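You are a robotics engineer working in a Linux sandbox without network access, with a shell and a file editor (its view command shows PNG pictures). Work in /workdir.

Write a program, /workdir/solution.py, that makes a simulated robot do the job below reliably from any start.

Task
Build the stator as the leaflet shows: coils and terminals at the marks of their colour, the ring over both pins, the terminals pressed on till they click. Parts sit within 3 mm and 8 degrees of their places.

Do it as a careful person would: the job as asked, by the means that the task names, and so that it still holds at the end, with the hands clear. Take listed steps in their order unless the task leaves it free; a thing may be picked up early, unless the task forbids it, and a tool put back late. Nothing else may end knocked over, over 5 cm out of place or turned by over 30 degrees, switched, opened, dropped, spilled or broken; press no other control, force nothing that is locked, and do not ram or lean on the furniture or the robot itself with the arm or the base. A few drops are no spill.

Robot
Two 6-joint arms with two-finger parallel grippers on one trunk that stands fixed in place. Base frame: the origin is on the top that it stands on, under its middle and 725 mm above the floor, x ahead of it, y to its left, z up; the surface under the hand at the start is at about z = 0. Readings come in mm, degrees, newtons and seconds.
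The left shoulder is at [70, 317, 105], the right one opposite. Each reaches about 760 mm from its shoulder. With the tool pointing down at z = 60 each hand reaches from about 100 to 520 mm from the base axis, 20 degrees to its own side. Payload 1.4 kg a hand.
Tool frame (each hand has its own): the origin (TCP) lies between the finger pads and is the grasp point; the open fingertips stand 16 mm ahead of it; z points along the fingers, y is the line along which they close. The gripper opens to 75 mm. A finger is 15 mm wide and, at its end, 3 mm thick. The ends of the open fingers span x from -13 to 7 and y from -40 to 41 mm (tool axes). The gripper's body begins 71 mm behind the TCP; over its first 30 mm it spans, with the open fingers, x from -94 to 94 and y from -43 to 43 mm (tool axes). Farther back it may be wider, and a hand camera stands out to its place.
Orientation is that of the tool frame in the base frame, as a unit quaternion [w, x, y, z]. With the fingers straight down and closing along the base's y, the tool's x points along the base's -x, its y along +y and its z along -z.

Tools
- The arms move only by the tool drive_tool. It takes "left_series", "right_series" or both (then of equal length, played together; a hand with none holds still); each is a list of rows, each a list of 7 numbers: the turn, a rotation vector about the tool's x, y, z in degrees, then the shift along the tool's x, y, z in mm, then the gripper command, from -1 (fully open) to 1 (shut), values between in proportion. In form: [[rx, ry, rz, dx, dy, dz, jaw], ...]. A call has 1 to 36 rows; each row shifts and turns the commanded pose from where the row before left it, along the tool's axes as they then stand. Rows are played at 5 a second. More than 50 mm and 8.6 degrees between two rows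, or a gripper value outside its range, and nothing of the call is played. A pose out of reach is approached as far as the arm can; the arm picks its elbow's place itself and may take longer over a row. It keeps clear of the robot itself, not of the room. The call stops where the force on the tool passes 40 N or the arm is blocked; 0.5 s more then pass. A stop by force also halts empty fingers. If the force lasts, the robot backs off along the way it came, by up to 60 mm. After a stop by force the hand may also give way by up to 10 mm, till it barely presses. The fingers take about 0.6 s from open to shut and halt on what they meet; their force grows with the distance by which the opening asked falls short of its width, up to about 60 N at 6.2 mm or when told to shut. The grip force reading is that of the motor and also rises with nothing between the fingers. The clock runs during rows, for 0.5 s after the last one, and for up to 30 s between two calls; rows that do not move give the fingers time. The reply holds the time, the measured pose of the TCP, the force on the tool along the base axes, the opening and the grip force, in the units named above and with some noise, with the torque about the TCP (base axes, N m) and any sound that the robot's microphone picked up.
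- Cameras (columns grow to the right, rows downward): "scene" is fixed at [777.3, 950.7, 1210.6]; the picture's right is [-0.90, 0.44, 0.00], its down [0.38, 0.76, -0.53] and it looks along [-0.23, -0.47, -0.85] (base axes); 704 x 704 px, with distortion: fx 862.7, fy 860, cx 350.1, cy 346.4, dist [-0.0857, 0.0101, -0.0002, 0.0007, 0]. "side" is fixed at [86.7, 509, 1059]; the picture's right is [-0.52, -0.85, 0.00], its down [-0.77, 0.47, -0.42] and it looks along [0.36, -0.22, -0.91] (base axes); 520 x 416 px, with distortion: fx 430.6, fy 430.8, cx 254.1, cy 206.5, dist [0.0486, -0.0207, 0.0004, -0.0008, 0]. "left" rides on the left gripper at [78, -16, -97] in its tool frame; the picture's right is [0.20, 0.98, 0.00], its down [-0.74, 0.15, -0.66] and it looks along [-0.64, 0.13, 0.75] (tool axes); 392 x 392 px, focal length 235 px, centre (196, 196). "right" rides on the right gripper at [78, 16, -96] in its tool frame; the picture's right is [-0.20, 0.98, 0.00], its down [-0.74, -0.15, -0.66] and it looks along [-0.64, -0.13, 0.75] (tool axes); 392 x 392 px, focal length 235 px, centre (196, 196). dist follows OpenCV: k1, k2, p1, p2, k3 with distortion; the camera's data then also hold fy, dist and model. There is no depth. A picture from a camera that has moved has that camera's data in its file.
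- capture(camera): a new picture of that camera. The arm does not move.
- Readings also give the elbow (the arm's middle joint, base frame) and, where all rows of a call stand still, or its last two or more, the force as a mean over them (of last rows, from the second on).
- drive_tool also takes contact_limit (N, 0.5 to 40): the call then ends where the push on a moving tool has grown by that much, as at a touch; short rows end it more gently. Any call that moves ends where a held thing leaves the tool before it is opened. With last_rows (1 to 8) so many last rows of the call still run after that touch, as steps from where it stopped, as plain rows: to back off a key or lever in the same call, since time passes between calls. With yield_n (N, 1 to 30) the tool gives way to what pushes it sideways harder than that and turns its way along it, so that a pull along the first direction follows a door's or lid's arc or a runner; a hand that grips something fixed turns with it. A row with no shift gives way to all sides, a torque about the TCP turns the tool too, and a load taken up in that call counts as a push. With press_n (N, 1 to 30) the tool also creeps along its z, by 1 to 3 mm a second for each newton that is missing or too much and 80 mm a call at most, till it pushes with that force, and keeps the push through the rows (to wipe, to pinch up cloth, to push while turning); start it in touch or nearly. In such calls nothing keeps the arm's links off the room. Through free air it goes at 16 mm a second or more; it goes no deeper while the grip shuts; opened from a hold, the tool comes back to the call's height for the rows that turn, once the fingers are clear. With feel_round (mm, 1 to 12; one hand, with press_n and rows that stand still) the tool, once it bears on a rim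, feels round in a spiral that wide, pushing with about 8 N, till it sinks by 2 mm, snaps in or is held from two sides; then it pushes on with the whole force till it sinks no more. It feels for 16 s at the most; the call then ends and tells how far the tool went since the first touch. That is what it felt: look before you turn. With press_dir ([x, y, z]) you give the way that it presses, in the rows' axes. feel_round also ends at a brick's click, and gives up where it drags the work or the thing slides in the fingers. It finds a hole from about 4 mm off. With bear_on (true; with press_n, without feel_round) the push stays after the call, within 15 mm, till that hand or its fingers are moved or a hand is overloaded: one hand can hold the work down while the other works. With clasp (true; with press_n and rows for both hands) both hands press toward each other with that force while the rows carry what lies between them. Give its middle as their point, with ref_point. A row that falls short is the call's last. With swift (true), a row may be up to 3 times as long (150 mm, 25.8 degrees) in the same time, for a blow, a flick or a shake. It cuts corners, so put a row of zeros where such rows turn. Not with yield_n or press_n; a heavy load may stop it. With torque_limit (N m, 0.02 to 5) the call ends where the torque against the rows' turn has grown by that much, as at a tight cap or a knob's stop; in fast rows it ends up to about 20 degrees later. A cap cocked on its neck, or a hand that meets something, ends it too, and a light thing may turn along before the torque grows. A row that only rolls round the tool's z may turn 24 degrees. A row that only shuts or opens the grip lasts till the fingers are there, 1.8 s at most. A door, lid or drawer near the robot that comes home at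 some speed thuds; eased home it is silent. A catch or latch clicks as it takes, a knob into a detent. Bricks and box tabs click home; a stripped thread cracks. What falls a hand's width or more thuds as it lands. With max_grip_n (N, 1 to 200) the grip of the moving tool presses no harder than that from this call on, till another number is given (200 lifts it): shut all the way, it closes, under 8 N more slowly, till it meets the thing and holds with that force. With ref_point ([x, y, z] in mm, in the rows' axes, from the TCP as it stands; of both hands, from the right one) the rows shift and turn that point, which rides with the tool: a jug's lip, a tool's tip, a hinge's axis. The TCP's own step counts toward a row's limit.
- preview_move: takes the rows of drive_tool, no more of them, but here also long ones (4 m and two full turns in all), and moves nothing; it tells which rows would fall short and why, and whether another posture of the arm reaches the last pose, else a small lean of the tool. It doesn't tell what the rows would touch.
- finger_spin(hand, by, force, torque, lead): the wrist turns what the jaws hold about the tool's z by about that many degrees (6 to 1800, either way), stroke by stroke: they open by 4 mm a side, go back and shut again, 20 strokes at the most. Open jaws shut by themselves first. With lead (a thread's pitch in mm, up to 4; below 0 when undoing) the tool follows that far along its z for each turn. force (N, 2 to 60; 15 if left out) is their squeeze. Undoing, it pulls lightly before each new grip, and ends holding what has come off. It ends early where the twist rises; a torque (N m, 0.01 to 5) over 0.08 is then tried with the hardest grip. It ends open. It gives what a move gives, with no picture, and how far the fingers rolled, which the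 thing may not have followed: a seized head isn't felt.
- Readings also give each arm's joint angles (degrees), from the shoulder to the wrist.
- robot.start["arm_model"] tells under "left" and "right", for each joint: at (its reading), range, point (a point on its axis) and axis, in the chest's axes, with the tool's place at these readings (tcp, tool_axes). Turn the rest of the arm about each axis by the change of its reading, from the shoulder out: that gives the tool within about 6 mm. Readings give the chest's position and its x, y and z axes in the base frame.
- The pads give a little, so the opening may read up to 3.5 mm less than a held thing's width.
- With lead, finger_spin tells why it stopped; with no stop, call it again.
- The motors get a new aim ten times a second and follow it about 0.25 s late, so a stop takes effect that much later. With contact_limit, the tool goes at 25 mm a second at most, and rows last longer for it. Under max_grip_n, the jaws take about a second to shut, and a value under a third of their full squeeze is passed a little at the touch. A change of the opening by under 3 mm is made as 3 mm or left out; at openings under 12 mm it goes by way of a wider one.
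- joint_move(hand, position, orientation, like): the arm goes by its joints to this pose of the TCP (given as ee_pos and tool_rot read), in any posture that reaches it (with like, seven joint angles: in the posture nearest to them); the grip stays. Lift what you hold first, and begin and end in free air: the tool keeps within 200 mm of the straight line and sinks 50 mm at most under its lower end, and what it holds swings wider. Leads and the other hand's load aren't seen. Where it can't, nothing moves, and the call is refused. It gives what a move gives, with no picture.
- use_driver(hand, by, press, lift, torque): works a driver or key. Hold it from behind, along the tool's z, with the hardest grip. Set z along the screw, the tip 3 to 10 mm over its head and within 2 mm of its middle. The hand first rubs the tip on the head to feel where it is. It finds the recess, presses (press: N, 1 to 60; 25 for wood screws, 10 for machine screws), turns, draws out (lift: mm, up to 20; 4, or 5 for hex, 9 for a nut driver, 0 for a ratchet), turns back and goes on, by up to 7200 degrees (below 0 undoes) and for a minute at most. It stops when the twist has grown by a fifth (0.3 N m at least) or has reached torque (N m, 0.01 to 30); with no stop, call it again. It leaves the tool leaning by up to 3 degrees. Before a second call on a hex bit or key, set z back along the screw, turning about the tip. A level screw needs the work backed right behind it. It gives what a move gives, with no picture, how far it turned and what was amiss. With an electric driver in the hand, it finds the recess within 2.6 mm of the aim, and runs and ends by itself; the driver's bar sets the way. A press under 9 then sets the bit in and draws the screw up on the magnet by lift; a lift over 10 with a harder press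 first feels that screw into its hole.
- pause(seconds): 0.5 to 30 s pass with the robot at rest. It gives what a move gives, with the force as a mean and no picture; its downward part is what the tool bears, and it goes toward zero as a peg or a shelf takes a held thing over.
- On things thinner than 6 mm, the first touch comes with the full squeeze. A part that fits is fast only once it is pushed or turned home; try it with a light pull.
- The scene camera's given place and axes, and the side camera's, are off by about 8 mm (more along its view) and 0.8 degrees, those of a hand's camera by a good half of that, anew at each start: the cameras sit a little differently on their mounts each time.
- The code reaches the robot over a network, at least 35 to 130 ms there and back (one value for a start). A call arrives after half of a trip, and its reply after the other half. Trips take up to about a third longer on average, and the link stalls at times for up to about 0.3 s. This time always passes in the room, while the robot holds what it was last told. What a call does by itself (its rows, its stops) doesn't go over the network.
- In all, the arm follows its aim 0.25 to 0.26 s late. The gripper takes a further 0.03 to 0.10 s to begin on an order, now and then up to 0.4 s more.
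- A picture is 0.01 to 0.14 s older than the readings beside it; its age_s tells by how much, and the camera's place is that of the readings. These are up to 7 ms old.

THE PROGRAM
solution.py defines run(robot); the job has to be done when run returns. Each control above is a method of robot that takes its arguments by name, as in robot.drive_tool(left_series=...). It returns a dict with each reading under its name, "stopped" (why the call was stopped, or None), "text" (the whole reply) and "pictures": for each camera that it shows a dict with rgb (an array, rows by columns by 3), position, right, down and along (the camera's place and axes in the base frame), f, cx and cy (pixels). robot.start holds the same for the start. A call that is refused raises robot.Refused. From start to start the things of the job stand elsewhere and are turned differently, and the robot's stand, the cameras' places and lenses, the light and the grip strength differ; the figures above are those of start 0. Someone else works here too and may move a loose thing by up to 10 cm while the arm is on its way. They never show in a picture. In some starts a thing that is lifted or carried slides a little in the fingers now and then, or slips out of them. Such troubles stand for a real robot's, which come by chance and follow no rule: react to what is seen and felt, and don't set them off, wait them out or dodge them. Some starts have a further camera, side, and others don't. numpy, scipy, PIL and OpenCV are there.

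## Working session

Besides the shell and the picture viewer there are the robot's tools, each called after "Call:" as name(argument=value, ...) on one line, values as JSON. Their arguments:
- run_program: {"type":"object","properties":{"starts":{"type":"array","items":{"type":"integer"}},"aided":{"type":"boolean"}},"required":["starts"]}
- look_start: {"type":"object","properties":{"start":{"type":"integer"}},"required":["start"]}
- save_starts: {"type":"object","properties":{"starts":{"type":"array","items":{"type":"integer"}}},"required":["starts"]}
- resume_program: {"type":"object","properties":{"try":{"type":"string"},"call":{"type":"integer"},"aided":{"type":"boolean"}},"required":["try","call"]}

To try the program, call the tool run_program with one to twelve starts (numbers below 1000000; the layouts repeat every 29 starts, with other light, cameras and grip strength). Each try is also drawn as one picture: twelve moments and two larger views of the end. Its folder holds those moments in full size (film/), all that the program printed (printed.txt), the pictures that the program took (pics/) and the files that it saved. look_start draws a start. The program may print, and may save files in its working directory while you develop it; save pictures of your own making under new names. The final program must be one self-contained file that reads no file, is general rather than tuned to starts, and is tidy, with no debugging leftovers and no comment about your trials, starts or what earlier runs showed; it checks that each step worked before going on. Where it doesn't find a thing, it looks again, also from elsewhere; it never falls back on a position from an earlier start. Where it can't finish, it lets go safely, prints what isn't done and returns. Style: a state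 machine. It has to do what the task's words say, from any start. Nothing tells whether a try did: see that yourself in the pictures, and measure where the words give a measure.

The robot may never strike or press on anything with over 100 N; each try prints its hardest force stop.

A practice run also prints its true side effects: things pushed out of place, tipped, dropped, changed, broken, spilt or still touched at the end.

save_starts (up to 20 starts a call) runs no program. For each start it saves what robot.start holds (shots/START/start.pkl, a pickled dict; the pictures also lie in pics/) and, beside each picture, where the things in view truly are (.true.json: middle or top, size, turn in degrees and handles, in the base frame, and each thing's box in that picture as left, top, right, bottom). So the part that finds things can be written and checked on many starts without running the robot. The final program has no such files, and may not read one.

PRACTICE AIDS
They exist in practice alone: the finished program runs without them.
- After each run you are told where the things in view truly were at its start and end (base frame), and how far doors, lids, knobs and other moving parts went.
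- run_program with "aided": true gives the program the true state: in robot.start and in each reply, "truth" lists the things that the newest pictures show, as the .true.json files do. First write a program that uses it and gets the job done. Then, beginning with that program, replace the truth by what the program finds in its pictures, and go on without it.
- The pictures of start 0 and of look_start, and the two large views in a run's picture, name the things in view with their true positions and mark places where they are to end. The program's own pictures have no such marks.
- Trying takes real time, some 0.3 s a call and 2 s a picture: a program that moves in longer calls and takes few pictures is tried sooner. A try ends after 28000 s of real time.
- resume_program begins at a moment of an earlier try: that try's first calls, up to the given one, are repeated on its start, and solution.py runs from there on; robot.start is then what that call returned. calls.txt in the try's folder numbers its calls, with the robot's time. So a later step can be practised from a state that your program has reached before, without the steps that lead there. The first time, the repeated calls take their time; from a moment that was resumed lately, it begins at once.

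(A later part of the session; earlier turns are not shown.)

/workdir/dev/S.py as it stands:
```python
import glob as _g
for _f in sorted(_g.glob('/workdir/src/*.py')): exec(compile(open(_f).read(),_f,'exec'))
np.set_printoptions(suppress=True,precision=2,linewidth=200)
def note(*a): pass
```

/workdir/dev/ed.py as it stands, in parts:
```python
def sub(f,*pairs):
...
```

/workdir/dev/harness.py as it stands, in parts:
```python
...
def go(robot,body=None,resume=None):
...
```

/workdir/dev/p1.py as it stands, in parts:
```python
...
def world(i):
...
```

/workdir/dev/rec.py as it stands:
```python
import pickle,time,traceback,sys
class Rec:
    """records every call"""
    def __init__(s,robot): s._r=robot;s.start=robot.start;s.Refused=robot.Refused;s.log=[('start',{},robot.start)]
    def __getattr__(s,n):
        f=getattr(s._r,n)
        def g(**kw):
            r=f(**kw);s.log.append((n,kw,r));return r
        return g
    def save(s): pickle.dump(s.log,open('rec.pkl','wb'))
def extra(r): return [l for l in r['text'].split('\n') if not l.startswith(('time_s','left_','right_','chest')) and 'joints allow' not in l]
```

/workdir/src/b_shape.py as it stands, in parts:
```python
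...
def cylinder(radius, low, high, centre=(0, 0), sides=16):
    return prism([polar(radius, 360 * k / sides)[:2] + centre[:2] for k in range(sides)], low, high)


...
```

```bash
cd /workdir; cat src/h_world.py src/i_planning.py
```

```text
# ---------------------------------------------------------------------------------------------- the bench

MAP_LOW, MAP_HIGH = np.array([-400, -1152]), np.array([1008, 1152])
GROUND_CELL, HEIGHT_CELL = 8, 2


class World:
    """What is known of the bench: housing, leaflet, parts, the idle arm, and where the top is bare."""

    def __init__(self):
        self.housing = self.leaflet = self.stand = None
        self.parts, self.lost = [], []
        self.idle_arm = []
        cells = grid(*(np.arange(low, high, GROUND_CELL) + GROUND_CELL / 2 for low, high in zip(MAP_LOW, MAP_HIGH)))
        self.cells = np.dstack([cells, np.zeros(cells.shape[:2])])
        self.seen, self.green, self.blue, self.detail = np.zeros((4, *cells.shape[:2]), np.float32)

    def bodies(self, *but):
        fixed = [(housing_shape(), self.housing), (pins_shape(), self.housing), (leaflet_shape(6), self.leaflet)]
        return [body for body in fixed if body[1] is not None] + [(part.shape, part.pose) for part in self.parts if part not in but]

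    def loose(self, kind, colour=None):
        return [part for part in self.parts if part.kind == kind and not part.placed and colour in (None, part.colour)]

    def observe(self, view, focus=None, held=None):
        """Brings the loose parts and the map of the top up to date. The part in focus is judged afresh in any case."""
        for part in [part for part in self.parts if not part.placed and part is not held]:
            own, scale = view.among(self.bodies(part)), view.scale(part.place)
            shown = own.shows(apply(part.pose, part.shape.edges[::8, 0]), 4).mean()
            if part is focus or (scale > max(0.6, 0.8 * part.detail) and shown > 0.8):
                self.update(part, self.track(own, part, part is focus or scale > 1.2 * part.detail))
        tried = []
        while True:
            own = view.among(self.bodies())
            spots = colour_spots(own.among([(labels_shape(), self.housing)]))
            found = None if tried or any(part.kind == "ring" for part in self.parts) else identify_ring(own, spots)
            spots = [spot for spot in spots if all(norm(spot[1] - pixel) > 6 for pixel in tried)]
            if not found and spots:
                tried.append(spots[0][1])
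                found = identify(own, *spots[0])
            if found:
                self.add(grounded(own, found))
            elif not spots:
                break
        self.map_ground(own)

    @staticmethod
    def track(view, part, afresh):
        poses = [nudge(part.pose, np.array([0, 0, 0, 0, 0, yaw])) for yaw in (0, -8, 8)]
        found = [refined(view, replace(part, pose=match(view, part.shape, poses, 12)[0][1]))]
        if afresh and part.kind != "ring" and view.inside(view.project(part.place)):
            other = identify(view, part.colour, view.project(part.place))
            found += [other] if other and other.quality > 1.1 * found[0].quality else []
        return grounded(view, found[-1]) if found[-1].quality else None

    def update(self, part, found):
        if found:
            part.kind, part.pose, part.detail, part.quality = found.kind, found.pose, found.detail, found.quality
        else:
            self.lose(part)

    def lose(self, part):
        self.parts.remove(part)
        self.lost.append(part.place)

    def add(self, found):
        """Takes in a part, unless a better sighting stands in its place."""
        rivals = [part for part in self.parts if part.shape.distance(apply(inverse(part.pose) @ found.pose, found.shape.middles)).min() < 0
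                  or found.shape.distance(apply(inverse(found.pose) @ part.pose, part.shape.middles)).min() < 0]
        if -12 < found.place[2] < 120 and all(not part.placed and part.quality < found.quality for part in rivals):
            self.parts = [part for part in self.parts if part not in rivals] + [found]

    def map_ground(self, view):
        looks = sample(np.dstack([view.likeness[..., TABLE], view.likeness[..., BLUE], view.uncovered()]), view.project(self.cells))
        offsets = self.cells - view.pose[:3, 3]
        detail = looks[..., 2] * view.focal[0] * np.sqrt(abs(offsets[..., 2]) / norm(offsets, axis=-1) ** 3)
        self.detail = np.maximum(self.detail, detail)
        self.seen += detail ** 3
        self.green += detail ** 3 * looks[..., 0]
        self.blue += detail ** 3 * looks[..., 1]

    def ground_heights(self):
        """Trays and plates count as low steps; a blue bin, and wide stretches not yet seen, as high ones."""
        def patches(mask):
            return cv2.morphologyEx(np.uint8(mask & (self.seen > 0.01)), cv2.MORPH_OPEN, np.ones((4, 4)), borderValue=0)

        clutter = patches(self.green < 0.3 * self.seen)
        tall = cv2.dilate(patches(self.blue > 0.5 * self.seen), np.ones((5, 5)))
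        unseen = cv2.morphologyEx(np.uint8(self.seen <= 0.01), cv2.MORPH_OPEN, np.ones((15, 15)))
        return np.max([12 * clutter, 80 * tall, 60 * unseen], 0).astype(np.float32)

    def room(self):
        """For each cell, the mm to the nearest one that wasn't seen to be bare."""
        bare = np.uint8((self.seen > 0.01) & (self.green > 0.5 * self.seen))
        return GROUND_CELL * cv2.distanceTransform(cv2.medianBlur(bare, 3), cv2.DIST_L2, 5)


class Obstacles:
    """The heights of all that stands on the bench, grown sideways by three margins."""

    MARGINS = (2, 8, 16)

    def __init__(self, world, *but):
        heights = cv2.resize(world.ground_heights(), None, None, *[GROUND_CELL / HEIGHT_CELL] * 2, cv2.INTER_NEAREST)
        blocks = [apply(pose, corners) for shape, pose in world.bodies(*but) if pose is not world.leaflet for corners, _ in shape.blocks]
        blocks += [apply(world.housing, box(-100, 100, -100, 100, 0, 10)), apply(world.housing, box(-82, 82, -82, 82, 0, FLOOR))]
        blocks += [cylinder(45, 0, 45), cylinder(32, 0, 110), cylinder(22, 0, 900), *world.idle_arm]
        if world.leaflet is None:
            ahead = shift(world.housing[:3, 3]) @ turn(bearing(world.housing[:3, 3] - world.stand) * Z)
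            blocks += [apply(ahead, box(90, 600, -600, 600, 0, 280))]
        else:
            blocks += [apply(world.leaflet, box(-200, 10 - 0.58 * z, -218, 218, 0, z + 20)) for z in range(0, 270, 20)]
        for corners in sorted(map(np.array, blocks), key=lambda corners: corners[:, 2].max()):
            outline = cv2.convexHull(np.int32(16 * ((corners[:, :2] - MAP_LOW) / HEIGHT_CELL - 0.5)))
            x, y, columns, rows = cv2.boundingRect(outline // 16)
            window = heights[max(y, 0):max(y + rows + 1, 0), max(x, 0):max(x + columns + 1, 0)]
            if window.size:
                layer = cv2.fillConvexPoly(np.zeros_like(window), outline - [16 * max(x, 0), 16 * max(y, 0)], corners[:, 2].max(), shift=4)
                np.maximum(window, layer, out=window)
        self.maps = [heights] + [cv2.dilate(heights, cv2.getStructuringElement(cv2.MORPH_ELLIPSE, (margin + 1,) * 2))
                                 for margin in self.MARGINS]

    def depth(self, poses, points, level):
        """For each pose, how deep its points dip into the heights at worst; below zero they are clear."""
        world = np.float32(poses[..., :3, :3]) @ np.float32(points.T) + np.float32(poses[..., :3, 3:])
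        columns, rows = (((world[..., k, :] - MAP_LOW[k]) / HEIGHT_CELL).astype(int).clip(0, size - 1)
                         for k, size in enumerate(self.maps[level].shape[::-1]))
        return (self.maps[level][rows, columns] - world[..., 2, :]).max(-1)
# ---------------------------------------------------------------------------------------------- planning


def skin(corners, spacing):
    """Points along the edges of a block."""
    return Shape([(corners, DARK)], spacing).edges[:, 0]


def tube(start, end, radius):
    start, end = np.array(start, float), np.array(end, float)
    across = np.linalg.svd([end - start])[2][1:]
    rim = np.array([polar(radius, angle)[:2] for angle in range(0, 360, 45)]) @ across
    return (np.linspace(start, end, int(norm(end - start) / 22) + 2)[:, None] + rim).reshape(-1, 3)


@lru_cache(None)
def tip_points(width):
    return np.vstack([skin(corners, 3) for corners, _ in finger_shape(width).blocks[::3]])


@lru_cache(None)
def hand_points(width):
    """The hand without its fingertips, with the camera on its stalk on either side."""
    fins = [skin(corners, 10) for index, (corners, _) in enumerate(finger_shape(width).blocks) if index % 3]
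    heels = [skin(box(-92, 8, side * width / 2, side * (width / 2 + 25), -70, -60), 14) for side in (-1, 1)]
    return np.vstack([*fins, *heels, skin(box(-96, 14, -46, 46, -101, -64), 14), tube([-44, 0, -100], [-44, 0, -190], 34),
                      tube([-10, 0, -135], [70, 0, -105], 14), tube([78, -30, -100], [78, 30, -100], 17)])


LINK_POINTS = {2: tube([0, 0, 0], [245, 0, 60], 40), 3: tube([0, 0, 20], [0, 0, -95], 40)}
OWN_BODY = ((0, [0, 0, -105], [10, 0, 0], 48), (1, [0, 0, 0], [0, 0, 264], 42), (2, [0, 0, 30], [170, 0, 55], 36))


def self_depth(arm, joints, points):
    """How deep points of the hand dip into the arm's own foot, upper arm and forearm."""
    links, hand, depths = link_poses(arm.base, joints), arm.hand_pose(joints), []
    for link, start, end, radius in OWN_BODY:
        poses, axis = shift(-np.array(start)) @ inverse(links[link]) @ hand, np.subtract(end, start)
        local = points @ np.swapaxes(poses[..., :3, :3], -1, -2) + poses[..., None, :3, 3]
        along = np.clip(local @ axis / (axis @ axis), 0, 1)
        depths.append(radius - norm(local - along[..., None] * axis, axis=-1).min(-1))
    return np.max(depths, 0)


def arm_depth(arm, obstacles, joints, width, level):
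    """How deep the arm without its fingertips dips into the obstacles, or into itself."""
    links, points = link_poses(arm.base, joints), hand_points(round(width))
    depths = [obstacles.depth(links[link], own, 3) + 10 for link, own in LINK_POINTS.items()]
    return np.max([*depths, obstacles.depth(arm.hand_pose(joints), points, level) + 3 * level, self_depth(arm, joints, points[::3]) + 2 * level - 3], 0)


def travel_depth(arm, obstacles, joints, width, load=None):
    """Like arm_depth for the whole arm and the points of its load, with the margins for travel."""
    points = tip_points(round(width))[::3] if load is None else np.vstack([tip_points(round(width))[::3], load])
    return np.max([arm_depth(arm, obstacles, joints, width, 3), obstacles.depth(arm.hand_pose(joints), points, 2) + 6,
                   self_depth(arm, joints, points) + 8], 0)


FOLDS = np.array([[-14, 106, 84], [4, 88, 84], [-15, 85, 70], [-10, 60, 80]])


def plan_path(arm, obstacles, goal, width, load=None):
    """A path of joint angles to the goal that is at least as clear as its ends, or None."""
    start = arm.aim
    at_start, at_goal = np.maximum(travel_depth(arm, obstacles, np.array([start, goal]), width, load), 0) + 0.5

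    @lru_cache(None)
    def clear(a, b):
        line = np.linspace(stops[a], stops[b], int(abs(stops[b] - stops[a]) @ [0.7, 0.7, 0.7, 0.5, 0.5, 0.2]) + 2)
        return (travel_depth(arm, obstacles, line, width, load) <= max(at_start * (a == 0), at_goal * (b == 1), 0.5)).all()

    def lifted(joints):
        straight = [arm.joints_for(raised(arm.hand_pose(joints), height)) for height in (25, 60)]
        return straight + [joints - [0, *lift, 0, 0] for lift in ([4, 2, 0], [10, 4, -4], [18, 8, -5])]

    stops = [start, goal, *lifted(start), *lifted(goal)]
    stops += [np.array([end[0], *fold, 0, roll]) for end in (start, goal) for fold in FOLDS for roll in (end[5], (start[5] + goal[5]) / 2)]
    stops = stops[:2] + [joints for joints in stops[2:] if slack(joints) > 1]
    queue, done = [(0, 0, [0])], set()
    while queue:
        _, length, path = heapq.heappop(queue)
        last = path[-1]
        if last not in done and (last == 0 or clear(path[-2], last)):
            if last == 1:
                return [stops[index] for index in path[1:]]
            done.add(last)
            for index in set(range(len(stops))) - done:
                step, rest = (norm((stops[index] - stops[other]) * [1, 1, 1, 1, 1, 0.5]) for other in (last, 1))
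                heapq.heappush(queue, (length + step + 3 + rest, length + step + 3, path + [index]))
    return None


@dataclass(eq=False)
class Grasp:
    """The hand's pose in a part's frame, the part's width there, and what speaks against it."""
    pose: np.ndarray
    width: float
    cost: float
    final: bool

    @property
    def opening(self):
        return round(self.width + 14)


def pinches(point, closing, towards, leans, depth, width, cost=0.0, final=()):
    """Grasps that shut along closing on a point, depth from the fingertips; they point at towards, leaned about closing."""
    grasps = []
    for lean, flip in itertools.product(leans, (1, -1)):
        pose = shift(point)
        along = apply(turn(lean * np.array(closing)), towards)
        pose[:3, :3] = np.transpose([np.cross(flip * np.array(closing), along), flip * np.array(closing), along])
        grasps.append(Grasp(pose @ shift([-0.6, 0, depth - 16]), width, cost, lean in final))
    return grasps


@lru_cache(None)
def grasps_of(kind):
    if kind == "terminal":
        return (pinches([0, 0, 0.5], Y, -Z, (0, 12), 4.5, 15, final=(0, 12))
                + pinches([0, 0, 0.5], Y, -Z, (45, 50, 55, 65, 75, 90, 105, 115, 125, 135), 3.5, 15)
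                + pinches([0, 0, 0], Z, -X, (0,), 4, 28, 2))
    if kind == "ring":
        return [grasp for angle in range(-240, 91, 15) if not 30 < angle % 360 < 150
                for grasp in pinches(polar(51, angle, 6.5), polar(1, angle), -Z, (0, -15, 15, -28, 28, -40, 40), 4, 22,
                                     abs(angle + 75) / 40, (0, -15, 15) if abs(angle + 75) < 50 else ())]
    around = range(-180, 180, 15)
    return (pinches([-5.2, 0, 21.5], X, -Z, range(-60, 61, 10), 5, 18.6, final=(-10, 0, 10))
            + pinches([3.1, 0, 20.5], Y, -Z, range(-40, 41, 10), 5, 28.8, 1.5)
            + pinches([0, 0, 4], X, -Z, [lean for lean in around if 40 < abs(lean) < 140], 5, 35, 1)
            + pinches([9, 0, 4], Y, -Z, [lean for lean in around if 40 < abs(lean) < 140], 5, 32.6, 1)
            + pinches([-5.2, 0, -21.5], X, Z, range(-45, 46, 15), 4, 18.6, 1))


HOVER = 32


def grasp_costs(arm, obstacles, poses, grasps, spare=14):
    """What it costs to have each grasp on a part in each pose, with the fingers spare mm wider; infinite where it can't be."""
    hands = poses[:, None] @ np.array([grasp.pose for grasp in grasps])
    leans = np.degrees(np.arccos(np.clip(-hands[..., 2, 2], -1, 1)))
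    costs = (leans / 35) ** 2 + [grasp.cost for grasp in grasps]
    costs[(leans > 80) | (abs(hands[..., 2, 1]) > 0.35)] = np.inf
    some = np.isfinite(costs)
    joints, room = np.zeros((*costs.shape, 6)), np.zeros(costs.shape)
    joints[some] = arm.joints_for(hands[some])
    room[some] = np.minimum(slack(joints[some]), slack(arm.joints_for(raised(hands[some], HOVER))) + 1)
    costs += np.where(room > 3, ramp(room, 10, 3), np.inf)
    widths = np.array([round(grasp.width + spare) for grasp in grasps])
    for width in set(widths):
        some = np.isfinite(costs) & (widths == width)
        if some.any():
            tips = [obstacles.depth(hands[some], tip_points(width), level) for level in (0, 1, 2)]
            rest = [arm_depth(arm, obstacles, joints[some], width, level) for level in (1, 2)]
            costs[some] += np.where((tips[0] > 1) | (rest[0] > 0), np.inf, 2 * (tips[1] > 1) + 0.5 * (tips[2] > 1) + 3 * (rest[1] > 0))
    return costs


@dataclass
class Move:
    """Take a part with a grasp, the hand at a pose, and bring it to the goal of that index, or else to a stop on the way."""
    grasp: Grasp
    hand: np.ndarray
    pose: np.ndarray
    goal: int
    cost: float


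def free_spots(world, arm, obstacles, part, count=6):
    """Bare places within easy reach where a part can be set down, spread over the bench."""
    reach = norm(world.cells[..., :2] - arm.base[:2], axis=-1)
    swing = np.degrees(np.arctan2(*(world.cells[..., k] - arm.base[k] for k in (1, 0))))
    standing = cv2.resize(obstacles.maps[0], reach.shape[::-1], interpolation=cv2.INTER_AREA) > 1
    room = np.minimum(world.room(), GROUND_CELL * cv2.distanceTransform(np.uint8(~standing), cv2.DIST_L2, 5))
    room -= 80 if part.kind == "ring" else 26
    merit = np.minimum(room, 70) - abs(reach - 320) / 5 - norm(world.cells - world.housing[:3, 3], axis=-1) / 12
    merit[(room < 10) | (reach < 200) | (reach > 480) | (abs(swing) > 125)] = -np.inf
    spots = []
    while len(spots) < count and np.isfinite(merit.max()):
        spots.append(world.cells.reshape(-1, 3)[merit.argmax()])
        merit[norm(world.cells - spots[-1], axis=-1) < 70] = -np.inf
    return spots


def plan_move(world, arm, part, goals, detours=True, favourite=None):
    """The first move of the cheapest way, with two stops at most, to bring a part to one of the goal poses; or None."""
    obstacles, grasps = Obstacles(world, part), grasps_of(part.kind)
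    alike = part.pose @ spin(2, np.arange(0, 360, 10.0) if part.kind == "terminal" else np.zeros(1))
    starts = grasp_costs(arm, obstacles, alike, grasps)
    hands = alike[:, None] @ np.array([grasp.pose for grasp in grasps])
    starts += np.arccos(np.clip(hands[..., :3, 0] @ arm.pose[:3, 0], -1, 1)) / 20
    start = starts.min(0) - [1.5 * (grasp is favourite) for grasp in grasps]
    ends = grasp_costs(arm, obstacles, goals, grasps, 5) + [0 if grasp.final else np.inf for grasp in grasps]
    goal, grasp = np.unravel_index((start + ends).argmin(), ends.shape)
    pose, cost = goals[goal], start[grasp] + ends[goal, grasp]
    spots = free_spots(world, arm, obstacles, part) if detours and cost > 5 and np.isfinite(start.min()) else []
    if spots:
        ups = {"coil": [Z, *([] if part.pose[2, 2] > 0.9 else [part.pose[2, :3], X])], "terminal": [[0.16, 0, 1], X], "ring": [Z]}[part.kind]
        stops = np.array([[resting(part.shape, up, spot, range(0, 360, 20)) for spot in spots] for up in ups])
        leaving = grasp_costs(arm, obstacles, stops.reshape(-1, 4, 4), grasps) + 2
        taking = leaving.reshape(*stops.shape[:3], -1).copy()
        if part.kind == "terminal":
            taking[0] = taking[0].min(1, keepdims=True)
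        taking = taking.reshape(leaving.shape)
        onward = (taking + ends.min(0)).min(1)
        onward = np.minimum(onward, (taking + (leaving + onward[:, None]).min(0)).min(1))
        totals = start + leaving + onward[:, None]
        if totals.min() < cost:
            stop, grasp = np.unravel_index(totals.argmin(), totals.shape)
            goal, pose, cost = None, stops.reshape(-1, 4, 4)[stop], totals.min()
    return Move(grasps[grasp], hands[starts[:, grasp].argmin(), grasp], pose, goal, cost) if np.isfinite(cost) else None


def plan_rest(world, arm, part, grasp):
    """A move that sets the held part down on a bare place, or None."""
    obstacles = Obstacles(world, part)
    ups = [up for group in RESTS[part.kind] for up in group] + [part.pose[2, :3] * [1, 1, 0]] * (part.kind == "terminal")
    stops = [resting(part.shape, up, spot, range(0, 360, 20)) for spot in free_spots(world, arm, obstacles, part) for up in ups if norm(up) > 0.5]
    if stops:
        stops = np.vstack(stops)
        costs = grasp_costs(arm, obstacles, stops, [grasp], 6)[:, 0] + 2 * (1 - stops[:, 2, 2])
        if np.isfinite(costs.min()):
            return Move(grasp, None, stops[costs.argmin()], None, costs.min())
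    return None


RAKES = np.array([turn(-lean * Y) @ turn(roll * Z) @ FLIP @ shift([-0.6, 0, -16]) for lean in range(10, 63, 4) for roll in range(-90, 91, 30)])


def plan_drag(world, arm, part):
    """The hand's pose behind a far part, and the stroke with which the shut fingertips rake it nearer; or None."""
    obstacles, others = Obstacles(world), Obstacles(world, part)
    outward = bearing(part.place - arm.base)
    strokes = []
    for swerve in (0, -15, 15, -30, 30, -50, 50):
        steps = [polar(-length, outward + swerve) for length in range(20, 121 if part.kind == "ring" else 71, 10)]
        depths = others.depth(np.array([shift(step) @ part.pose for step in steps]), part.shape.edges[::6, 0], 2)
        strokes += steps[:np.argmax(np.r_[depths, 99] > 5)]
    if not strokes:
        return None
    stroke = min(strokes, key=lambda step: norm((part.place + step - arm.base)[:2]))
    away = -stroke / norm(stroke)
    crest = part.place * [1, 1, 0] - 40 * (part.kind == "ring") * away
    beyond = np.repeat(np.arange(4, 41, 3), len(RAKES))
    hands = np.vstack([shift(crest + step * away) @ turn(outward * Z) @ RAKES for step in np.unique(beyond)])
    hands[:, 2, 3] += obstacles.depth(hands, tip_points(0), 1).clip(2)
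    tips = (hands @ [0.6, 0, 16, 1])[:, 2]
    joints = arm.joints_for(np.array([shift(step) @ hands for step in (HOVER * Z, 0 * Z, stroke / 2, stroke)]))
    keep = (slack(joints).min(0) > 1.5) & (tips < apply(part.pose, part.shape.middles)[:, 2].min() + 10)
    if keep.any():
        keep[keep] = (arm_depth(arm, obstacles, joints[1, keep], 0, 1) < 0) & (arm_depth(arm, others, joints[2:, keep], 0, 1).max(0) < 0)
    costs = np.where(keep, tips + abs(beyond - 26) / 12 + 6 * (1 + hands[:, 2, 2]), np.inf)
    return (hands[costs.argmin()], stroke) if keep.any() else None


def slot_pose(slot, lift=0.0):
    """A coil's pose in the housing's frame."""
    return turn(30 * slot * Z) @ shift([52.6, 0, FLOOR + 25.5 + lift])


def post_pose(colour, lift=0.0):
    """A terminal's pose in the ring's frame."""
    return shift(polar(51, POSTS[colour], POST_TOP - COIL_TOP + 2 + lift))


def idle_blocks(arm):
    links = link_poses(arm.base, arm.aim)
    parts = [apply(links[link], tube(start, end, radius)) for link, start, end, radius in OWN_BODY]
    return parts + [apply(links[link], points) for link, points in LINK_POINTS.items()] + [apply(arm.hand_pose(arm.aim), hand_points(40))]
```

```bash
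cd /workdir; cat src/a_geometry.py src/c_models.py src/e_kinematics.py src/f_arm.py
```

```text
"""Builds the stator: twelve coils into the housing, the ring over its pins, three terminals onto the ring.

Lengths are in mm and angles in degrees. A pose is a 4 x 4 matrix, in the base frame unless said otherwise.
"""
import copy
import heapq
import itertools
from contextlib import suppress
from dataclasses import dataclass, replace
from functools import cached_property, lru_cache

import cv2
import numpy as np
from scipy.optimize import least_squares
from scipy.spatial import ConvexHull
from scipy.spatial.transform import Rotation

# ---------------------------------------------------------------------------------------------- geometry

X, Y, Z = np.eye(3)
norm = np.linalg.norm


def turn(vector):
    """The pose that turns by a rotation vector."""
    pose = np.eye(4)
    pose[:3, :3] = cv2.Rodrigues(np.radians(np.asarray(vector, float)))[0]
    return pose


def shift(vector):
    pose = np.eye(4)
    pose[:3, 3] = vector
    return pose


def inverse(pose):
    return np.linalg.inv(pose)


def apply(pose, points):
    return np.asarray(points, float) @ pose[:3, :3].T + pose[:3, 3]


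def rotation_vector(pose):
    return Rotation.from_matrix(pose[:3, :3]).as_rotvec(degrees=True)


def nudge(pose, step):
    """Shifts a pose by step[:3] and turns it about its own origin by step[3:], both in the outer axes."""
    result = turn(step[3:]) @ pose
    result[:3, 3] = pose[:3, 3] + step[:3]
    return result


def difference(pose, origin):
    """The step that nudges origin into pose."""
    return np.r_[pose[:3, 3] - origin[:3, 3], rotation_vector(pose @ inverse(origin))]


def between(start, end, share):
    return nudge(start, share * difference(end, start))


def raised(pose, height):
    return shift(height * Z) @ pose


def bearing(vector):
    return np.degrees(np.arctan2(vector[1], vector[0]))


def polar(radius, angle, z=0.0):
    return np.array([radius * np.cos(np.radians(angle)), radius * np.sin(np.radians(angle)), z])


def angle_between(a, b):
    return np.degrees(np.arccos(np.clip(a @ b / norm(a) / norm(b), -1, 1)))


def wrap(angle):
    return (angle + 180) % 360 - 180


def ramp(value, zero, one):
    return np.clip((value - zero) / (one - zero), 0, 1)


def grid(*axes):
    return np.stack(np.meshgrid(*axes), -1).astype(float)
# ---------------------------------------------------------------------------------------------- the parts

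FLOOR, RIM, COIL_TOP, PIN_TOP, RING_TOP, POST_TOP = 20.0, 59.0, 71.0, 85.0, 82.7, 97.0
PINS = (-15, -135)
POSTS = {RED: 50, YELLOW: 90, BLUE: 130}


def slot_colour(slot):
    return slot // 2 % 3


def turned_blocks(angle, blocks):
    return [(apply(turn(angle * Z), corners), material) for corners, material in blocks]


@lru_cache(None)
def housing_shape():
    """Its origin is on the table under its middle; x points to the first red mark."""
    def wall(outline):
        return prism(outline(0), FLOOR, RIM - 0.9) + [[x, y, RIM] for x, y in outline(0.9)], GREY

    def flank(side):
        return wall(lambda cut: [(65.5 + 0.7 * cut, side * (3.9 + cut)), (70.4 + cut, side * (6.4 + 1.3 * cut)), (77.05, side * 8.2),
                                 polar(77.5, side * 15)[:2], polar(65.8 + cut, side * 15)[:2]])

    back = wall(lambda cut: mirrored([(70.4 + cut, 6.4 + 1.3 * cut), (77.05, 8.2), (77.5, 0)]))
    blocks = annulus(30.3, 72, 10, FLOOR, GREY, 24)
    for slot in range(12):
        mark = box(71.9, 76.9, -7.95, 7.95, RIM - 1, RIM + 0.3), slot_colour(slot)
        blocks += turned_blocks(30 * slot, [flank(1), flank(-1), back, mark])
    return Shape(blocks, 2.5)


@lru_cache(None)
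def labels_shape():
    """The marks run on down the housing's outside."""
    return Shape([block for slot in range(12) for block in turned_blocks(30 * slot, [(box(76, 78.5, -9, 9, RIM - 19, RIM - 2), slot_colour(slot))])])


@lru_cache(None)
def pins_shape():
    return Shape([(cylinder(2.4, RIM, PIN_TOP - 2, polar(71.5, angle), 8) + cylinder(1.4, RIM, PIN_TOP, polar(71.5, angle), 8), GREY)
                  for angle in PINS])


@lru_cache(None)
def coil_shape(colour):
    """x points to the dovetail and z to the end with the rib."""
    winding = [[x, y * (half - cut), z * height] for x, half in ((-12.5, 8), (2.1, 12)) for cut, height in ((0, 17), (5, 22.5))
               for y in (-1, 1) for z in (-1, 1)]
    return Shape([(box(-14.5, -12.5, -9.65, 9.65, -25.5, 25.5), colour), (box(2.1, 4.1, -14.4, 14.4, -25.5, 25.5), colour),
                  (box(-12.5, 2.1, -2.75, 2.75, 22.5, 25.5), colour), (winding, COPPER),
                  (box(-17.5, -14.5, -8.9, 8.9, -16, 13.2), GREY),
                  (prism(mirrored([(4.1, 14.7), (10.4, 16.3), (12.5, 3.2)]), -16, 13.2), GREY),
                  (prism(mirrored([(12.5, 3.2), (17.5, 5.6)]), -16, 13.2), GREY)])


@lru_cache(None)
def ring_shape():
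    """Its origin is in the middle of its underside, and its axes are the housing's when it is in place."""
    outside = [polar(7, angle)[:2] + [71.5, 0] for angle in range(-90, 91, 30)] + [(58, y) for y in np.linspace(9.4, -9.4, 5)]
    hole = [polar(3.2, angle)[:2] + [71.5, 0] for angle in range(-90, 270, 30)]
    ear = [(prism([outside[k - 1], outside[k], hole[k - 1], hole[k]], 0, 5.7), GREY) for k in range(12)]
    top = RING_TOP - COIL_TOP
    blocks = annulus(40.1, 62, 0, top, GREY, 48) + [block for angle in PINS for block in turned_blocks(angle, ear)]
    for colour, angle in POSTS.items():
        blocks += [(cylinder(9.25, top - 1, top + 0.4, polar(51, angle)), colour),
                   (cylinder(2.5, top, POST_TOP - COIL_TOP, polar(51, angle), 8), BRASS)]
    return Shape(blocks, 2.0)


@lru_cache(None)
def terminal_shape(colour):
    """z points from the socket to the brass tip."""
    return Shape([(cylinder(7.6, -14, 7.9, sides=20), colour), (cylinder(2.2, 7.9, 14, sides=8), BRASS)], 1.2)


@lru_cache(200)
def finger_shape(width):
    """Both fingers in the tool frame. A level gives z, the front and back x, and the inner and outer y."""
    levels = [(16, 6.5, -5.35, 0, 2.94), (-10, 6.6, -28.4, 0.74, 7.47), (-25, 6.8, -40.5, 1.77, 13.4), (-45, 6.3, -65, 3.2, 22.4)]
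    blocks = []
    for side in (-1, 1):
        cuts = [[[x, side * (width / 2 + y), level[0]] for x in level[1:3] for y in level[3:]] for level in levels]
        blocks += [(lower + upper, DARK) for lower, upper in zip(cuts, cuts[1:])]
    return Shape(blocks)


@lru_cache(None)
def gripper_shape():
    """What carries the fingers."""
    return Shape([(box(-94, 8, -46, 46, -101, -66), DARK), (box(-80, 8, -62, 62, -66, -45), DARK)])


@lru_cache(None)
def leaflet_shape(margin=0):
    """Its origin is in the middle of its foot, and x points to the reader."""
    section = ((margin, 0), (margin - 150, 260 + margin), (-190 - margin, 0))
    return Shape([([[x, y, z] for x, z in section for y in (-208 - margin, 208 + margin)], DARK)])
# ---------------------------------------------------------------------------------------------- kinematics

LOWEST = np.array([-148, -88, 2, -88, -88, -118.0])
HIGHEST = np.array([148, 118, 175, 88, 88, 118.0])
JOINT_AXES = (2, 1, 1, 1, 0, 2)
JOINT_ZEROS = (0, 0, 90, 90, 0, 0)
LINKS = ([20, 0, 0], [0, 0, 264], [245, 0, 60], [0, 0, -74], [0, 0, 0])
FLIP = np.diag([-1.0, 1, -1, 1])
TOOL = FLIP @ shift([44, 0, 166.3])
MASSES = ((1, 1.5, [0, 0, 132]), (2, 1.0, [122, 0, 30]), (3, 0.45, [0, 0, -37]), (4, 0.4, [0, 0, 0]), (5, 0.7, [-5, 0, -70]))


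def spin(axis, angles):
    """Turns about one coordinate axis, for any array of angles."""
    angles = np.radians(angles)
    poses = np.tile(np.eye(4), (*np.shape(angles), 1, 1))
    a, b = (axis + 1) % 3, (axis + 2) % 3
    poses[..., a, a] = poses[..., b, b] = np.cos(angles)
    poses[..., b, a], poses[..., a, b] = np.sin(angles), -np.sin(angles)
    return poses


def link_poses(base, joints):
    poses = [np.eye(4)]
    for k, offset in enumerate((base, *LINKS)):
        poses.append(poses[-1] @ shift(offset) @ spin(JOINT_AXES[k], joints[..., k] - JOINT_ZEROS[k]))
    return poses[1:]


def tool_pose(base, joints):
    return link_poses(base, joints)[-1] @ TOOL


def solve_joints(base, poses):
    """The joint angles that give tool poses, not a number where the arm is too short."""
    wrist = shift(-base) @ poses @ inverse(TOOL)
    swing = np.degrees(np.arctan2(wrist[..., 1, 3], wrist[..., 0, 3]))
    wrist = spin(2, -swing) @ wrist
    pitch = np.arctan2(wrist[..., 0, 2], wrist[..., 2, 2])
    x = wrist[..., 0, 3] - LINKS[3][2] * np.sin(pitch) - LINKS[0][0]
    z = wrist[..., 2, 3] - LINKS[3][2] * np.cos(pitch)
    upper, fore = norm(LINKS[1]), norm(LINKS[2])
    cosine = (x ** 2 + z ** 2 - upper ** 2 - fore ** 2) / (2 * upper * fore)
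    bend = np.arccos(np.where(abs(cosine) <= 1, cosine, np.nan))
    shoulder = np.arctan2(x, z) - np.arctan2(fore * np.sin(bend), upper + fore * cosine)
    elbow = bend + np.arctan2(LINKS[2][2], LINKS[2][0])
    rest = [shoulder, elbow, pitch + np.pi - shoulder - elbow, np.arcsin(np.clip(-wrist[..., 1, 2], -1, 1)),
            np.arctan2(wrist[..., 1, 0], wrist[..., 1, 1])]
    return np.stack([swing, *np.degrees(rest)], -1)


def slack(joints):
    """How many degrees the joints stay from their nearest limit; the elbow's is the straight arm."""
    room = np.minimum(joints - LOWEST, HIGHEST - joints)
    room[..., 2] = np.minimum(room[..., 2], joints[..., 2] - 18)
    return np.nan_to_num(room.min(-1), nan=-99)


def gravity_torques(base, joints):
    links = link_poses(base, joints)
    torques = np.zeros(np.shape(joints))
    for link, mass, middle in MASSES:
        place = (links[link] @ [*middle, 1])[..., :3]
        for k in range(1, link + 1):
            lever = np.cross(links[k][..., :3, JOINT_AXES[k]], place - links[k][..., :3, 3])
            torques[..., k] -= 0.00981 * mass * lever[..., 2]
    return torques
# ---------------------------------------------------------------------------------------------- the arm

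# What makes the camera lie elsewhere than it is read: the joints' offsets, their sag per N m, the camera's seat.
USUAL_ERRORS = np.array([0, 0, 0, 0, 0, 0, 0, 0.05, 0.14, 0.95, 0.4, 0, 0, 0, 0, 0, 0, 0.0])
ERROR_SPREAD = np.array([0.3, 2, 2, 2, 2, 2, 0.01, 0.06, 0.08, 0.3, 0.3, 0.01, 5, 5, 5, 0.4, 0.4, 0.4])


class Arm:
    """One arm with its camera. It is driven by joint angles as the motors read them, and learns where these truly lead."""

    def __init__(self, robot, side):
        self.robot, self.side = robot, side
        self.base = np.array([60, 300.0 if side == "left" else -300.0, 105])
        self.reply = robot.start
        self.aim = self.joints
        self.jaw = -1.0
        self.mount = inverse(tool_pose(self.base, self.joints)) @ stated_pose(robot.start["pictures"][side])
        self.eye = self.mount
        self.errors = USUAL_ERRORS
        self.sightings = []
        self.clicks = 0

    def read(self, name):
        return np.array(self.reply[f"{self.side}_{name}"], float)

    @property
    def joints(self):
        pose = shift(self.read("ee_pos"))
        pose[:3, :3] = Rotation.from_quat(np.roll(self.read("tool_rot"), -1)).as_matrix()
        return solve_joints(self.base, pose)

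    @property
    def width(self):
        return float(self.read("width"))

    @property
    def span(self):
        """The opening for which the fingers need room in the rows to come."""
        return max(self.width, 37.6 * (1 - self.jaw))

    @property
    def pose(self):
        return self.hand_pose(self.joints)

    def camera_pose(self, joints, errors=None, torques=None):
        errors = self.errors if errors is None else errors
        torques = gravity_torques(self.base, joints) if torques is None else torques
        return tool_pose(self.base, joints + errors[:6] + errors[6:12] * torques) @ nudge(self.mount, errors[12:])

    def hand_pose(self, joints):
        return self.camera_pose(joints) @ inverse(self.eye)

    def joints_for(self, poses):
        true = solve_joints(self.base, poses @ self.eye @ inverse(nudge(self.mount, self.errors[12:])))
        return true - self.errors[:6] - self.errors[6:12] * gravity_torques(self.base, true - self.errors[:6])

    def look(self):
        picture = self.robot.capture(camera=self.side)["pictures"][self.side]
        view = View(picture)
        view.joints, view.width = solve_joints(self.base, view.pose @ inverse(self.mount)), self.width
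        return self.placed(view)

    def placed(self, view):
        """A view of this arm's camera, placed by what is known now."""
        view.pose = self.camera_pose(view.joints)
        view.hand = view.pose @ inverse(self.eye)
        view.bodies = [(finger_shape(round(view.width)), view.hand), (gripper_shape(), view.hand)]
        return view

    def calibrate(self, housing):
        """Fits the errors and the level housing's pose to the sightings, which are (joints, housing as the camera saw it)."""
        joints, seen = map(np.array, zip(*self.sightings))
        torques = gravity_torques(self.base, joints)
        rim = shift(RIM * Z)

        def moved(values):
            return nudge(housing, np.array([*values[18:20], 0, 0, 0, values[20]]))

        def misses(values):
            gaps = inverse(moved(values) @ rim) @ self.camera_pose(joints, values[:18], torques) @ seen @ rim
            turns = Rotation.from_matrix(gaps[:, :3, :3]).as_rotvec(degrees=True)
            return np.r_[gaps[:, :3, 3].ravel() / 0.5, turns.ravel() / 0.25, (values[:18] - USUAL_ERRORS) / ERROR_SPREAD]

        values = least_squares(misses, np.r_[self.errors, 0, 0, 0], loss="soft_l1", f_scale=2, x_scale="jac", max_nfev=30).x
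        self.errors = values[:18]
        return moved(values)

    def calibrate_fingers(self, views):
        """Finds the fingers in the camera's pictures."""
        shots = [(view.among([]), finger_shape(round(view.width, 1))) for view in views]
        span = np.arange(-14, 14.1, 1.5)
        offsets = grid(span, span, span[::2]).reshape(-1, 3) @ self.mount[:3, :3].T
        scores = 0
        for view, shape in shots:
            view.pose, view.bodies = self.mount, [(gripper_shape(), shift(14 * Z))]
            points, _, normals, materials, _ = visible_edges(view, shape, np.eye(4))
            outline = np.flatnonzero((materials == NOTHING).any(1))[::4]
            outward = (normals * np.where(materials[:, :1] == DARK, 1, -1))[outline]
            light = cv2.GaussianBlur(np.log(view.rgb.max(-1) + 20), (0, 0), 2)
            slope = sample(np.dstack(np.gradient(light)[::-1]), view.project(points[outline] + offsets[:, None]))
            scores = scores + np.clip((slope * outward).sum(-1), -0.03, 0.08).mean(1)
        fingers, share, _ = fit_pose(shots, shift(offsets[scores.argmax()]), [5, 5, 5, 0.4, 0.4, 0.4], (4, 3, 2, 1.5), np.eye(4))
        self.eye = inverse(fingers) @ self.mount
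        return share

    def drive(self, path, mm=40, **options):
        """Plays a path of joint angles, in rows of at most mm. Returns why it stopped early, or None."""
        aims = [self.aim]
        for goal in path:
            line = tool_pose(self.base, np.linspace(aims[-1], goal, 9))
            steps = np.array([difference(b, a) for a, b in zip(line, line[1:])])
            count = int(8 * max(norm(steps[:, :3], axis=1).max() / mm, norm(steps[:, 3:], axis=1).max() / 8.2)) + 1
            aims += list(np.linspace(aims[-1], goal, count + 1)[1:])
        poses = tool_pose(self.base, np.array(aims))
        moves = [inverse(a) @ b for a, b in zip(poses, poses[1:])]
        rows = [[*rotation_vector(move).tolist(), *move[:3, 3].tolist(), self.jaw] for move in moves]
        for first in range(0, len(rows), 36):
            self.reply = self.robot.drive_tool(**{f"{self.side}_series": rows[first:first + 36]}, **options)
            stopped = self.reply["stopped"]
            self.clicks += any("snap" in line or "click" in line for line in self.reply["text"].splitlines() if line.startswith("heard"))
            if stopped or "press_n" in options:
                self.aim = self.joints
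                if stopped and "row's line" in stopped:
                    line = np.linspace(aims[:-1], aims[1:], 20).reshape(-1, 6)
                    self.aim = line[norm(tool_pose(self.base, line)[:, :3, 3] - self.read("ee_pos"), axis=1).argmin()]
                return stopped
        self.aim = aims[-1]
        return None

    def open_to(self, width):
        """Sets the opening for the rows to come."""
        self.jaw = float(np.clip(1 - width / 37.6, -1, 1))

    def grip(self, width):
        self.open_to(width)
        self.drive([self.aim] * 4)


def shaken(joints, rows=8):
    """A path that trembles about joint angles less and less, which frees the joints from their friction."""
    return [joints + np.array([1, 1, -1, 1, -1, 1]) * (1 - row / rows) * (-1) ** row for row in range(rows + 1)]
```

```bash
cd /workdir; cat src/g_finding.py
```

```text
# ---------------------------------------------------------------------------------------------- finding things


def top_view(view, image, z, low, high, cell):
    """An image of a view as it would look from straight above, if all in it lay at the height z."""
    plane = grid(np.arange(low[0], high[0], cell), np.arange(low[1], high[1], cell))
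    return sample(image, view.project(np.dstack([plane, np.full(plane.shape[:2], z)])))


def find_housing(view, low=(-100, -750), high=(800, 750), cell=2):
    """Seeks the twelve marks on their white rim. Returns a score and the pose, which may be half a turn off."""
    image = top_view(view, view.rgb, RIM, low, high, cell)
    red, green, blue = np.moveaxis(image, -1, 0)
    value, least = image.max(-1) + 20, image.min(-1)
    tints = np.dstack([red - np.maximum(green, blue), np.minimum(red, green) - blue, 1.3 * (blue - np.maximum(red, green))])
    tints = 127 * (tints / value[..., None] + 1)
    marks = cv2.GaussianBlur(ramp(tints - cv2.medianBlur(np.uint8(tints.clip(0, 255)), 15), 0, 25), (0, 0), 1.2)
    white = ramp(least / value, 0.55, 0.7) * ramp(least / np.percentile(view.rgb.max(-1), 70), 0.7, 0.9)
    white = cv2.GaussianBlur(np.float32(white), (0, 0), 1)
    border = 80 // cell

    def around(layer, radius, angle):
        x, y = border + (polar(radius, angle)[:2] / cell).round().astype(int)
        return layer[y:y + layer.shape[0] - 2 * border, x:x + layer.shape[1] - 2 * border]

    best = 0, np.eye(4)
    for yaw in range(0, 30, 3):
        gaps = [around(white, 71.5, yaw + 30 * slot + 15) for slot in range(12)]
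        seen = [around(marks, 74.4, yaw + 30 * slot) * (gaps[slot] + gaps[slot - 1])[..., None] / 2 for slot in range(12)]
        for first in range(6):
            scores = sum(seen[(first + slot) % 12][..., slot_colour(slot)] for slot in range(12))
            if scores.max() > best[0]:
                cells = np.array(np.unravel_index(scores.argmax(), scores.shape)[::-1]) + border
                best = scores.max(), shift([*(low + cell * cells), 0]) @ turn((yaw + 30 * first) * Z)
    return best


def find_leaflet(views, housing):
    """Seeks the outline of the leaflet, which faces the housing from beyond it. Returns a score and the pose."""
    corners = np.array([[0, -208, 0], [0, 208, 0], [-150, 208, 260], [-150, -208, 260]])
    outline = [(np.linspace(a, b, 9)[1:-1], 8 * (c - b) / norm(c - b))
               for a, b, c in zip(corners, np.roll(corners, -1, 0), np.roll(corners, -2, 0))]
    sides = [np.vstack([points + side * inward for points, inward in outline]) for side in (1, -1)]
    offsets = grid(np.arange(-330, -100, 6), np.arange(-200, 201, 6), [0]).reshape(-1, 1, 3)
    lights = []
    for view in views:
        paper = np.log(view.rgb[..., 0] + 20) * ramp(view.rgb.min(-1) / (view.rgb.max(-1) + 1), 0.3, 0.5)
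        lights.append(np.dstack([cv2.GaussianBlur(paper, (0, 0), 1), view.uncovered()]))
    best = 0, np.eye(4)
    for yaw in range(0, 360, 2):
        frame = shift(housing[:3, 3]) @ turn(yaw * Z)
        if frame[:3, 0] @ housing[:3, 3] < 0.3 * norm(housing[:3, 3]):
            scores = 0
            for view, light in zip(views, lights):
                inside, outside = (sample(light, view.project(apply(frame, points + offsets))) for points in sides)
                scores += ((np.clip(inside[..., 0] - outside[..., 0], -0.1, 0.3) - 0.08) * inside[..., 1] * outside[..., 1]).sum(1)
            if scores.max() > best[0]:
                best = scores.max(), frame @ shift(offsets[scores.argmax(), 0])
    return best


@dataclass(eq=False)
class Part:
    kind: str
    colour: int
    pose: np.ndarray
    detail: float = 0.0
    quality: float = 0.0
    placed: bool = False
    clicked: bool = False
    failures: int = 0

    @property
    def shape(self):
        return ring_shape() if self.kind == "ring" else {"coil": coil_shape, "terminal": terminal_shape}[self.kind](self.colour)

    @property
    def place(self):
        return self.pose[:3, 3]

    def __str__(self):
        return "ring" if self.kind == "ring" else f"{COLOURS[self.colour]} {self.kind}"


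# The directions in a part's own axes that can point up when it rests, the usual ones first.
RESTS = {"coil": ([Z], [X, -X, [0.26, 0.97, 0], [0.26, -0.97, 0], [-0.83, 0.55, 0], [-0.83, -0.55, 0], -Z]),
         "terminal": ([X, Z], []), "ring": ([Z], [])}


def resting(shape, up, place, yaws, support=0.0):
    """The poses, one for each yaw, of a shape that rests at a place with a direction of its own pointing up."""
    up = np.array(up) / norm(up)
    tip = turn(180 * X if up[2] < -0.99 else angle_between(up, Z) * np.cross(up, Z) / max(norm(np.cross(up, Z)), 1e-9))
    return shift([*place[:2], support - (shape.corners @ up).min()]) @ spin(2, np.array(yaws, float)) @ tip


def refined(view, part, sigma=(6, 6, 5, 3, 3, 12), reaches=(4, 2.5, 1.5)):
    """The part as the view's edges place it, with a quality of zero if the view doesn't bear it out."""
    pose, share, length = fit_pose([(view, part.shape)], part.pose, sigma, reaches)
    agreement = colour_agreement(view, part.shape, pose)
    sound = share > 0.25 and agreement > 0.4 and length > 25 * view.scale(pose[:3, 3])
    return replace(part, pose=pose, detail=view.scale(pose[:3, 3]), quality=sound * length * share * agreement)


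def grounded(view, part):
    """A part that seems about as high as the top is taken to rest on it, which tells its range better than its size does."""
    lowest = apply(part.pose, part.shape.corners)[:, 2].min()
    if lowest > (3 if part.kind == "coil" else 7):
        return part
    pose = part.pose
    if part.kind != "coil":
        up = pose[2, :3] * ([0, 0, 1] if abs(pose[2, 2]) > 0.7 else [1, 1, 0])
        axis = np.cross(pose[:3, :3] @ up / norm(up), Z)
        pose = nudge(pose, np.r_[0, 0, 0, np.degrees(axis)])
    ray = part.place - view.pose[:3, 3]
    pose = shift(-ray / ray[2] * apply(pose, part.shape.corners)[:, 2].min()) @ pose
    found = refined(view, replace(part, pose=pose), (3, 3, 0.1, 0.3, 0.3, 5), (2.5, 1.5))
    return found if found.quality > 0.5 * part.quality else part


def identify(view, colour, pixel):
    """The coil or terminal that best explains the colour at a pixel, or None."""
    found = []
    behind = view.pose[2, 3] + view.free_range(np.array([pixel]))[0] * view.rays(pixel)[2]
    supports = [0] if behind < 5 else [support for support in (10, FLOOR, RIM, COIL_TOP, RING_TOP) if abs(support - behind) < 30]
    for support, rarity, kind in itertools.product(supports, (0, 1), ("terminal", "coil")):
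        shape = Part(kind, colour, None).shape
        for up in RESTS[kind][rarity]:
            lift = support or 2 * (kind == "coil")
            height = resting(shape, up, (0, 0), [0], lift)[0, 2, 3]
            yaws = [0] if kind == "terminal" and up[2] else range(0, 360, 15)
            poses = resting(shape, up, view.at_height(pixel, height), yaws, lift)
            matches = match(view, shape, poses, 0.6 * shape.radius)
            other = next((item for item in matches if norm(rotation_vector(item[1] @ inverse(matches[0][1]))) > 100), None)
            found += [(item[0] * (1 - 0.1 * rarity), Part(kind, colour, item[1])) for item in (matches[0], other) if item]
    found.sort(key=lambda item: -item[0])
    coils, terminals = ([part for score, part in found if part.kind == kind and score > 60] for kind in ("coil", "terminal"))
    best = max((refined(view, part) for part in coils[:5] + terminals[:2]), key=lambda part: part.quality, default=None)
    return best if best and best.quality else None


def colour_spots(view):
    """The patches of part colours that no known body explains, as (colour, pixel), the largest first."""
    spots = []
    for colour in COLOURS:
        mask = np.uint8((view.likeness[..., colour] > 0.5) * view.uncovered((colour, COPPER, DARK, BRASS)))
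        count, labels = cv2.connectedComponents(cv2.dilate(mask, np.ones((5, 5))))
        for label in range(1, count):
            pixels = np.argwhere((labels == label) & (mask > 0))[:, ::-1]
            place = view.at_height(pixels.mean(0), 20)
            area = len(pixels) / view.scale(place) ** 2
            if len(pixels) > 12 and 50 < area < 3000 and norm(place - view.pose[:3, 3]) < 600:
                spots.append((area, colour, pixels.mean(0)))
    return [spot[1:] for spot in sorted(spots, key=lambda spot: -spot[0])]


def identify_ring(view, spots):
    """The ring, if two of the spots are discs on it, or None."""
    found = []
    for (first, a), (second, b) in itertools.combinations(spots, 2):
        discs = [polar(51, POSTS[colour]) for colour in (first, second)]
        a, b = view.at_height([a, b], 12) * [1, 1, 0]
        if first != second and abs(norm(b - a) - norm(discs[1] - discs[0])) < 7:
            pose = shift((a + b) / 2) @ turn((bearing(b - a) - bearing(discs[1] - discs[0])) * Z) @ shift(-(discs[0] + discs[1]) / 2)
            score, pose = match(view, ring_shape(), [nudge(pose, np.array([0, 0, 0, 0, 0, yaw])) for yaw in (-4, 0, 4)], 10)[0]
            if score > 900:
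                found.append(refined(view, Part("ring", RED, pose), (6, 6, 4, 2, 2, 6), (6, 4, 2.5, 1.5)))
    best = max(found, key=lambda part: part.quality, default=None)
    return best if best and best.quality > 100 * best.detail else None
```

```bash
cd /workdir/dev; cat ed.py; python3 - <<'E'
from ed import sub
sub('h','[cylinder(45, 0, 45), cylinder(32, 0, 110), cylinder(22, 0, 900), *world.idle_arm]','[cylinder(53, 0, 47), cylinder(40, 0, 110), cylinder(28, 0, 900), *world.idle_arm]')
E
cat > /workdir/solution.py <<'E'
import sys;sys.path.insert(0,'/workdir/dev')
from harness import *
def run(robot): go(robot)
E
```

```text
def sub(f,*pairs):
    import glob
    p=glob.glob('/workdir/src/'+f+'_*.py')[0];s=open(p).read()
    for a,b in zip(pairs[::2],pairs[1::2]):
        if isinstance(a,tuple):
            i=s.index(a[0]);j=s.index(a[1],i) if a[1] else len(s);s=s[:i]+b+s[j:]
        else:
            assert s.count(a)==1,(f,s.count(a),a);s=s.replace(a,b)
    open(p,'w').write(s)
```

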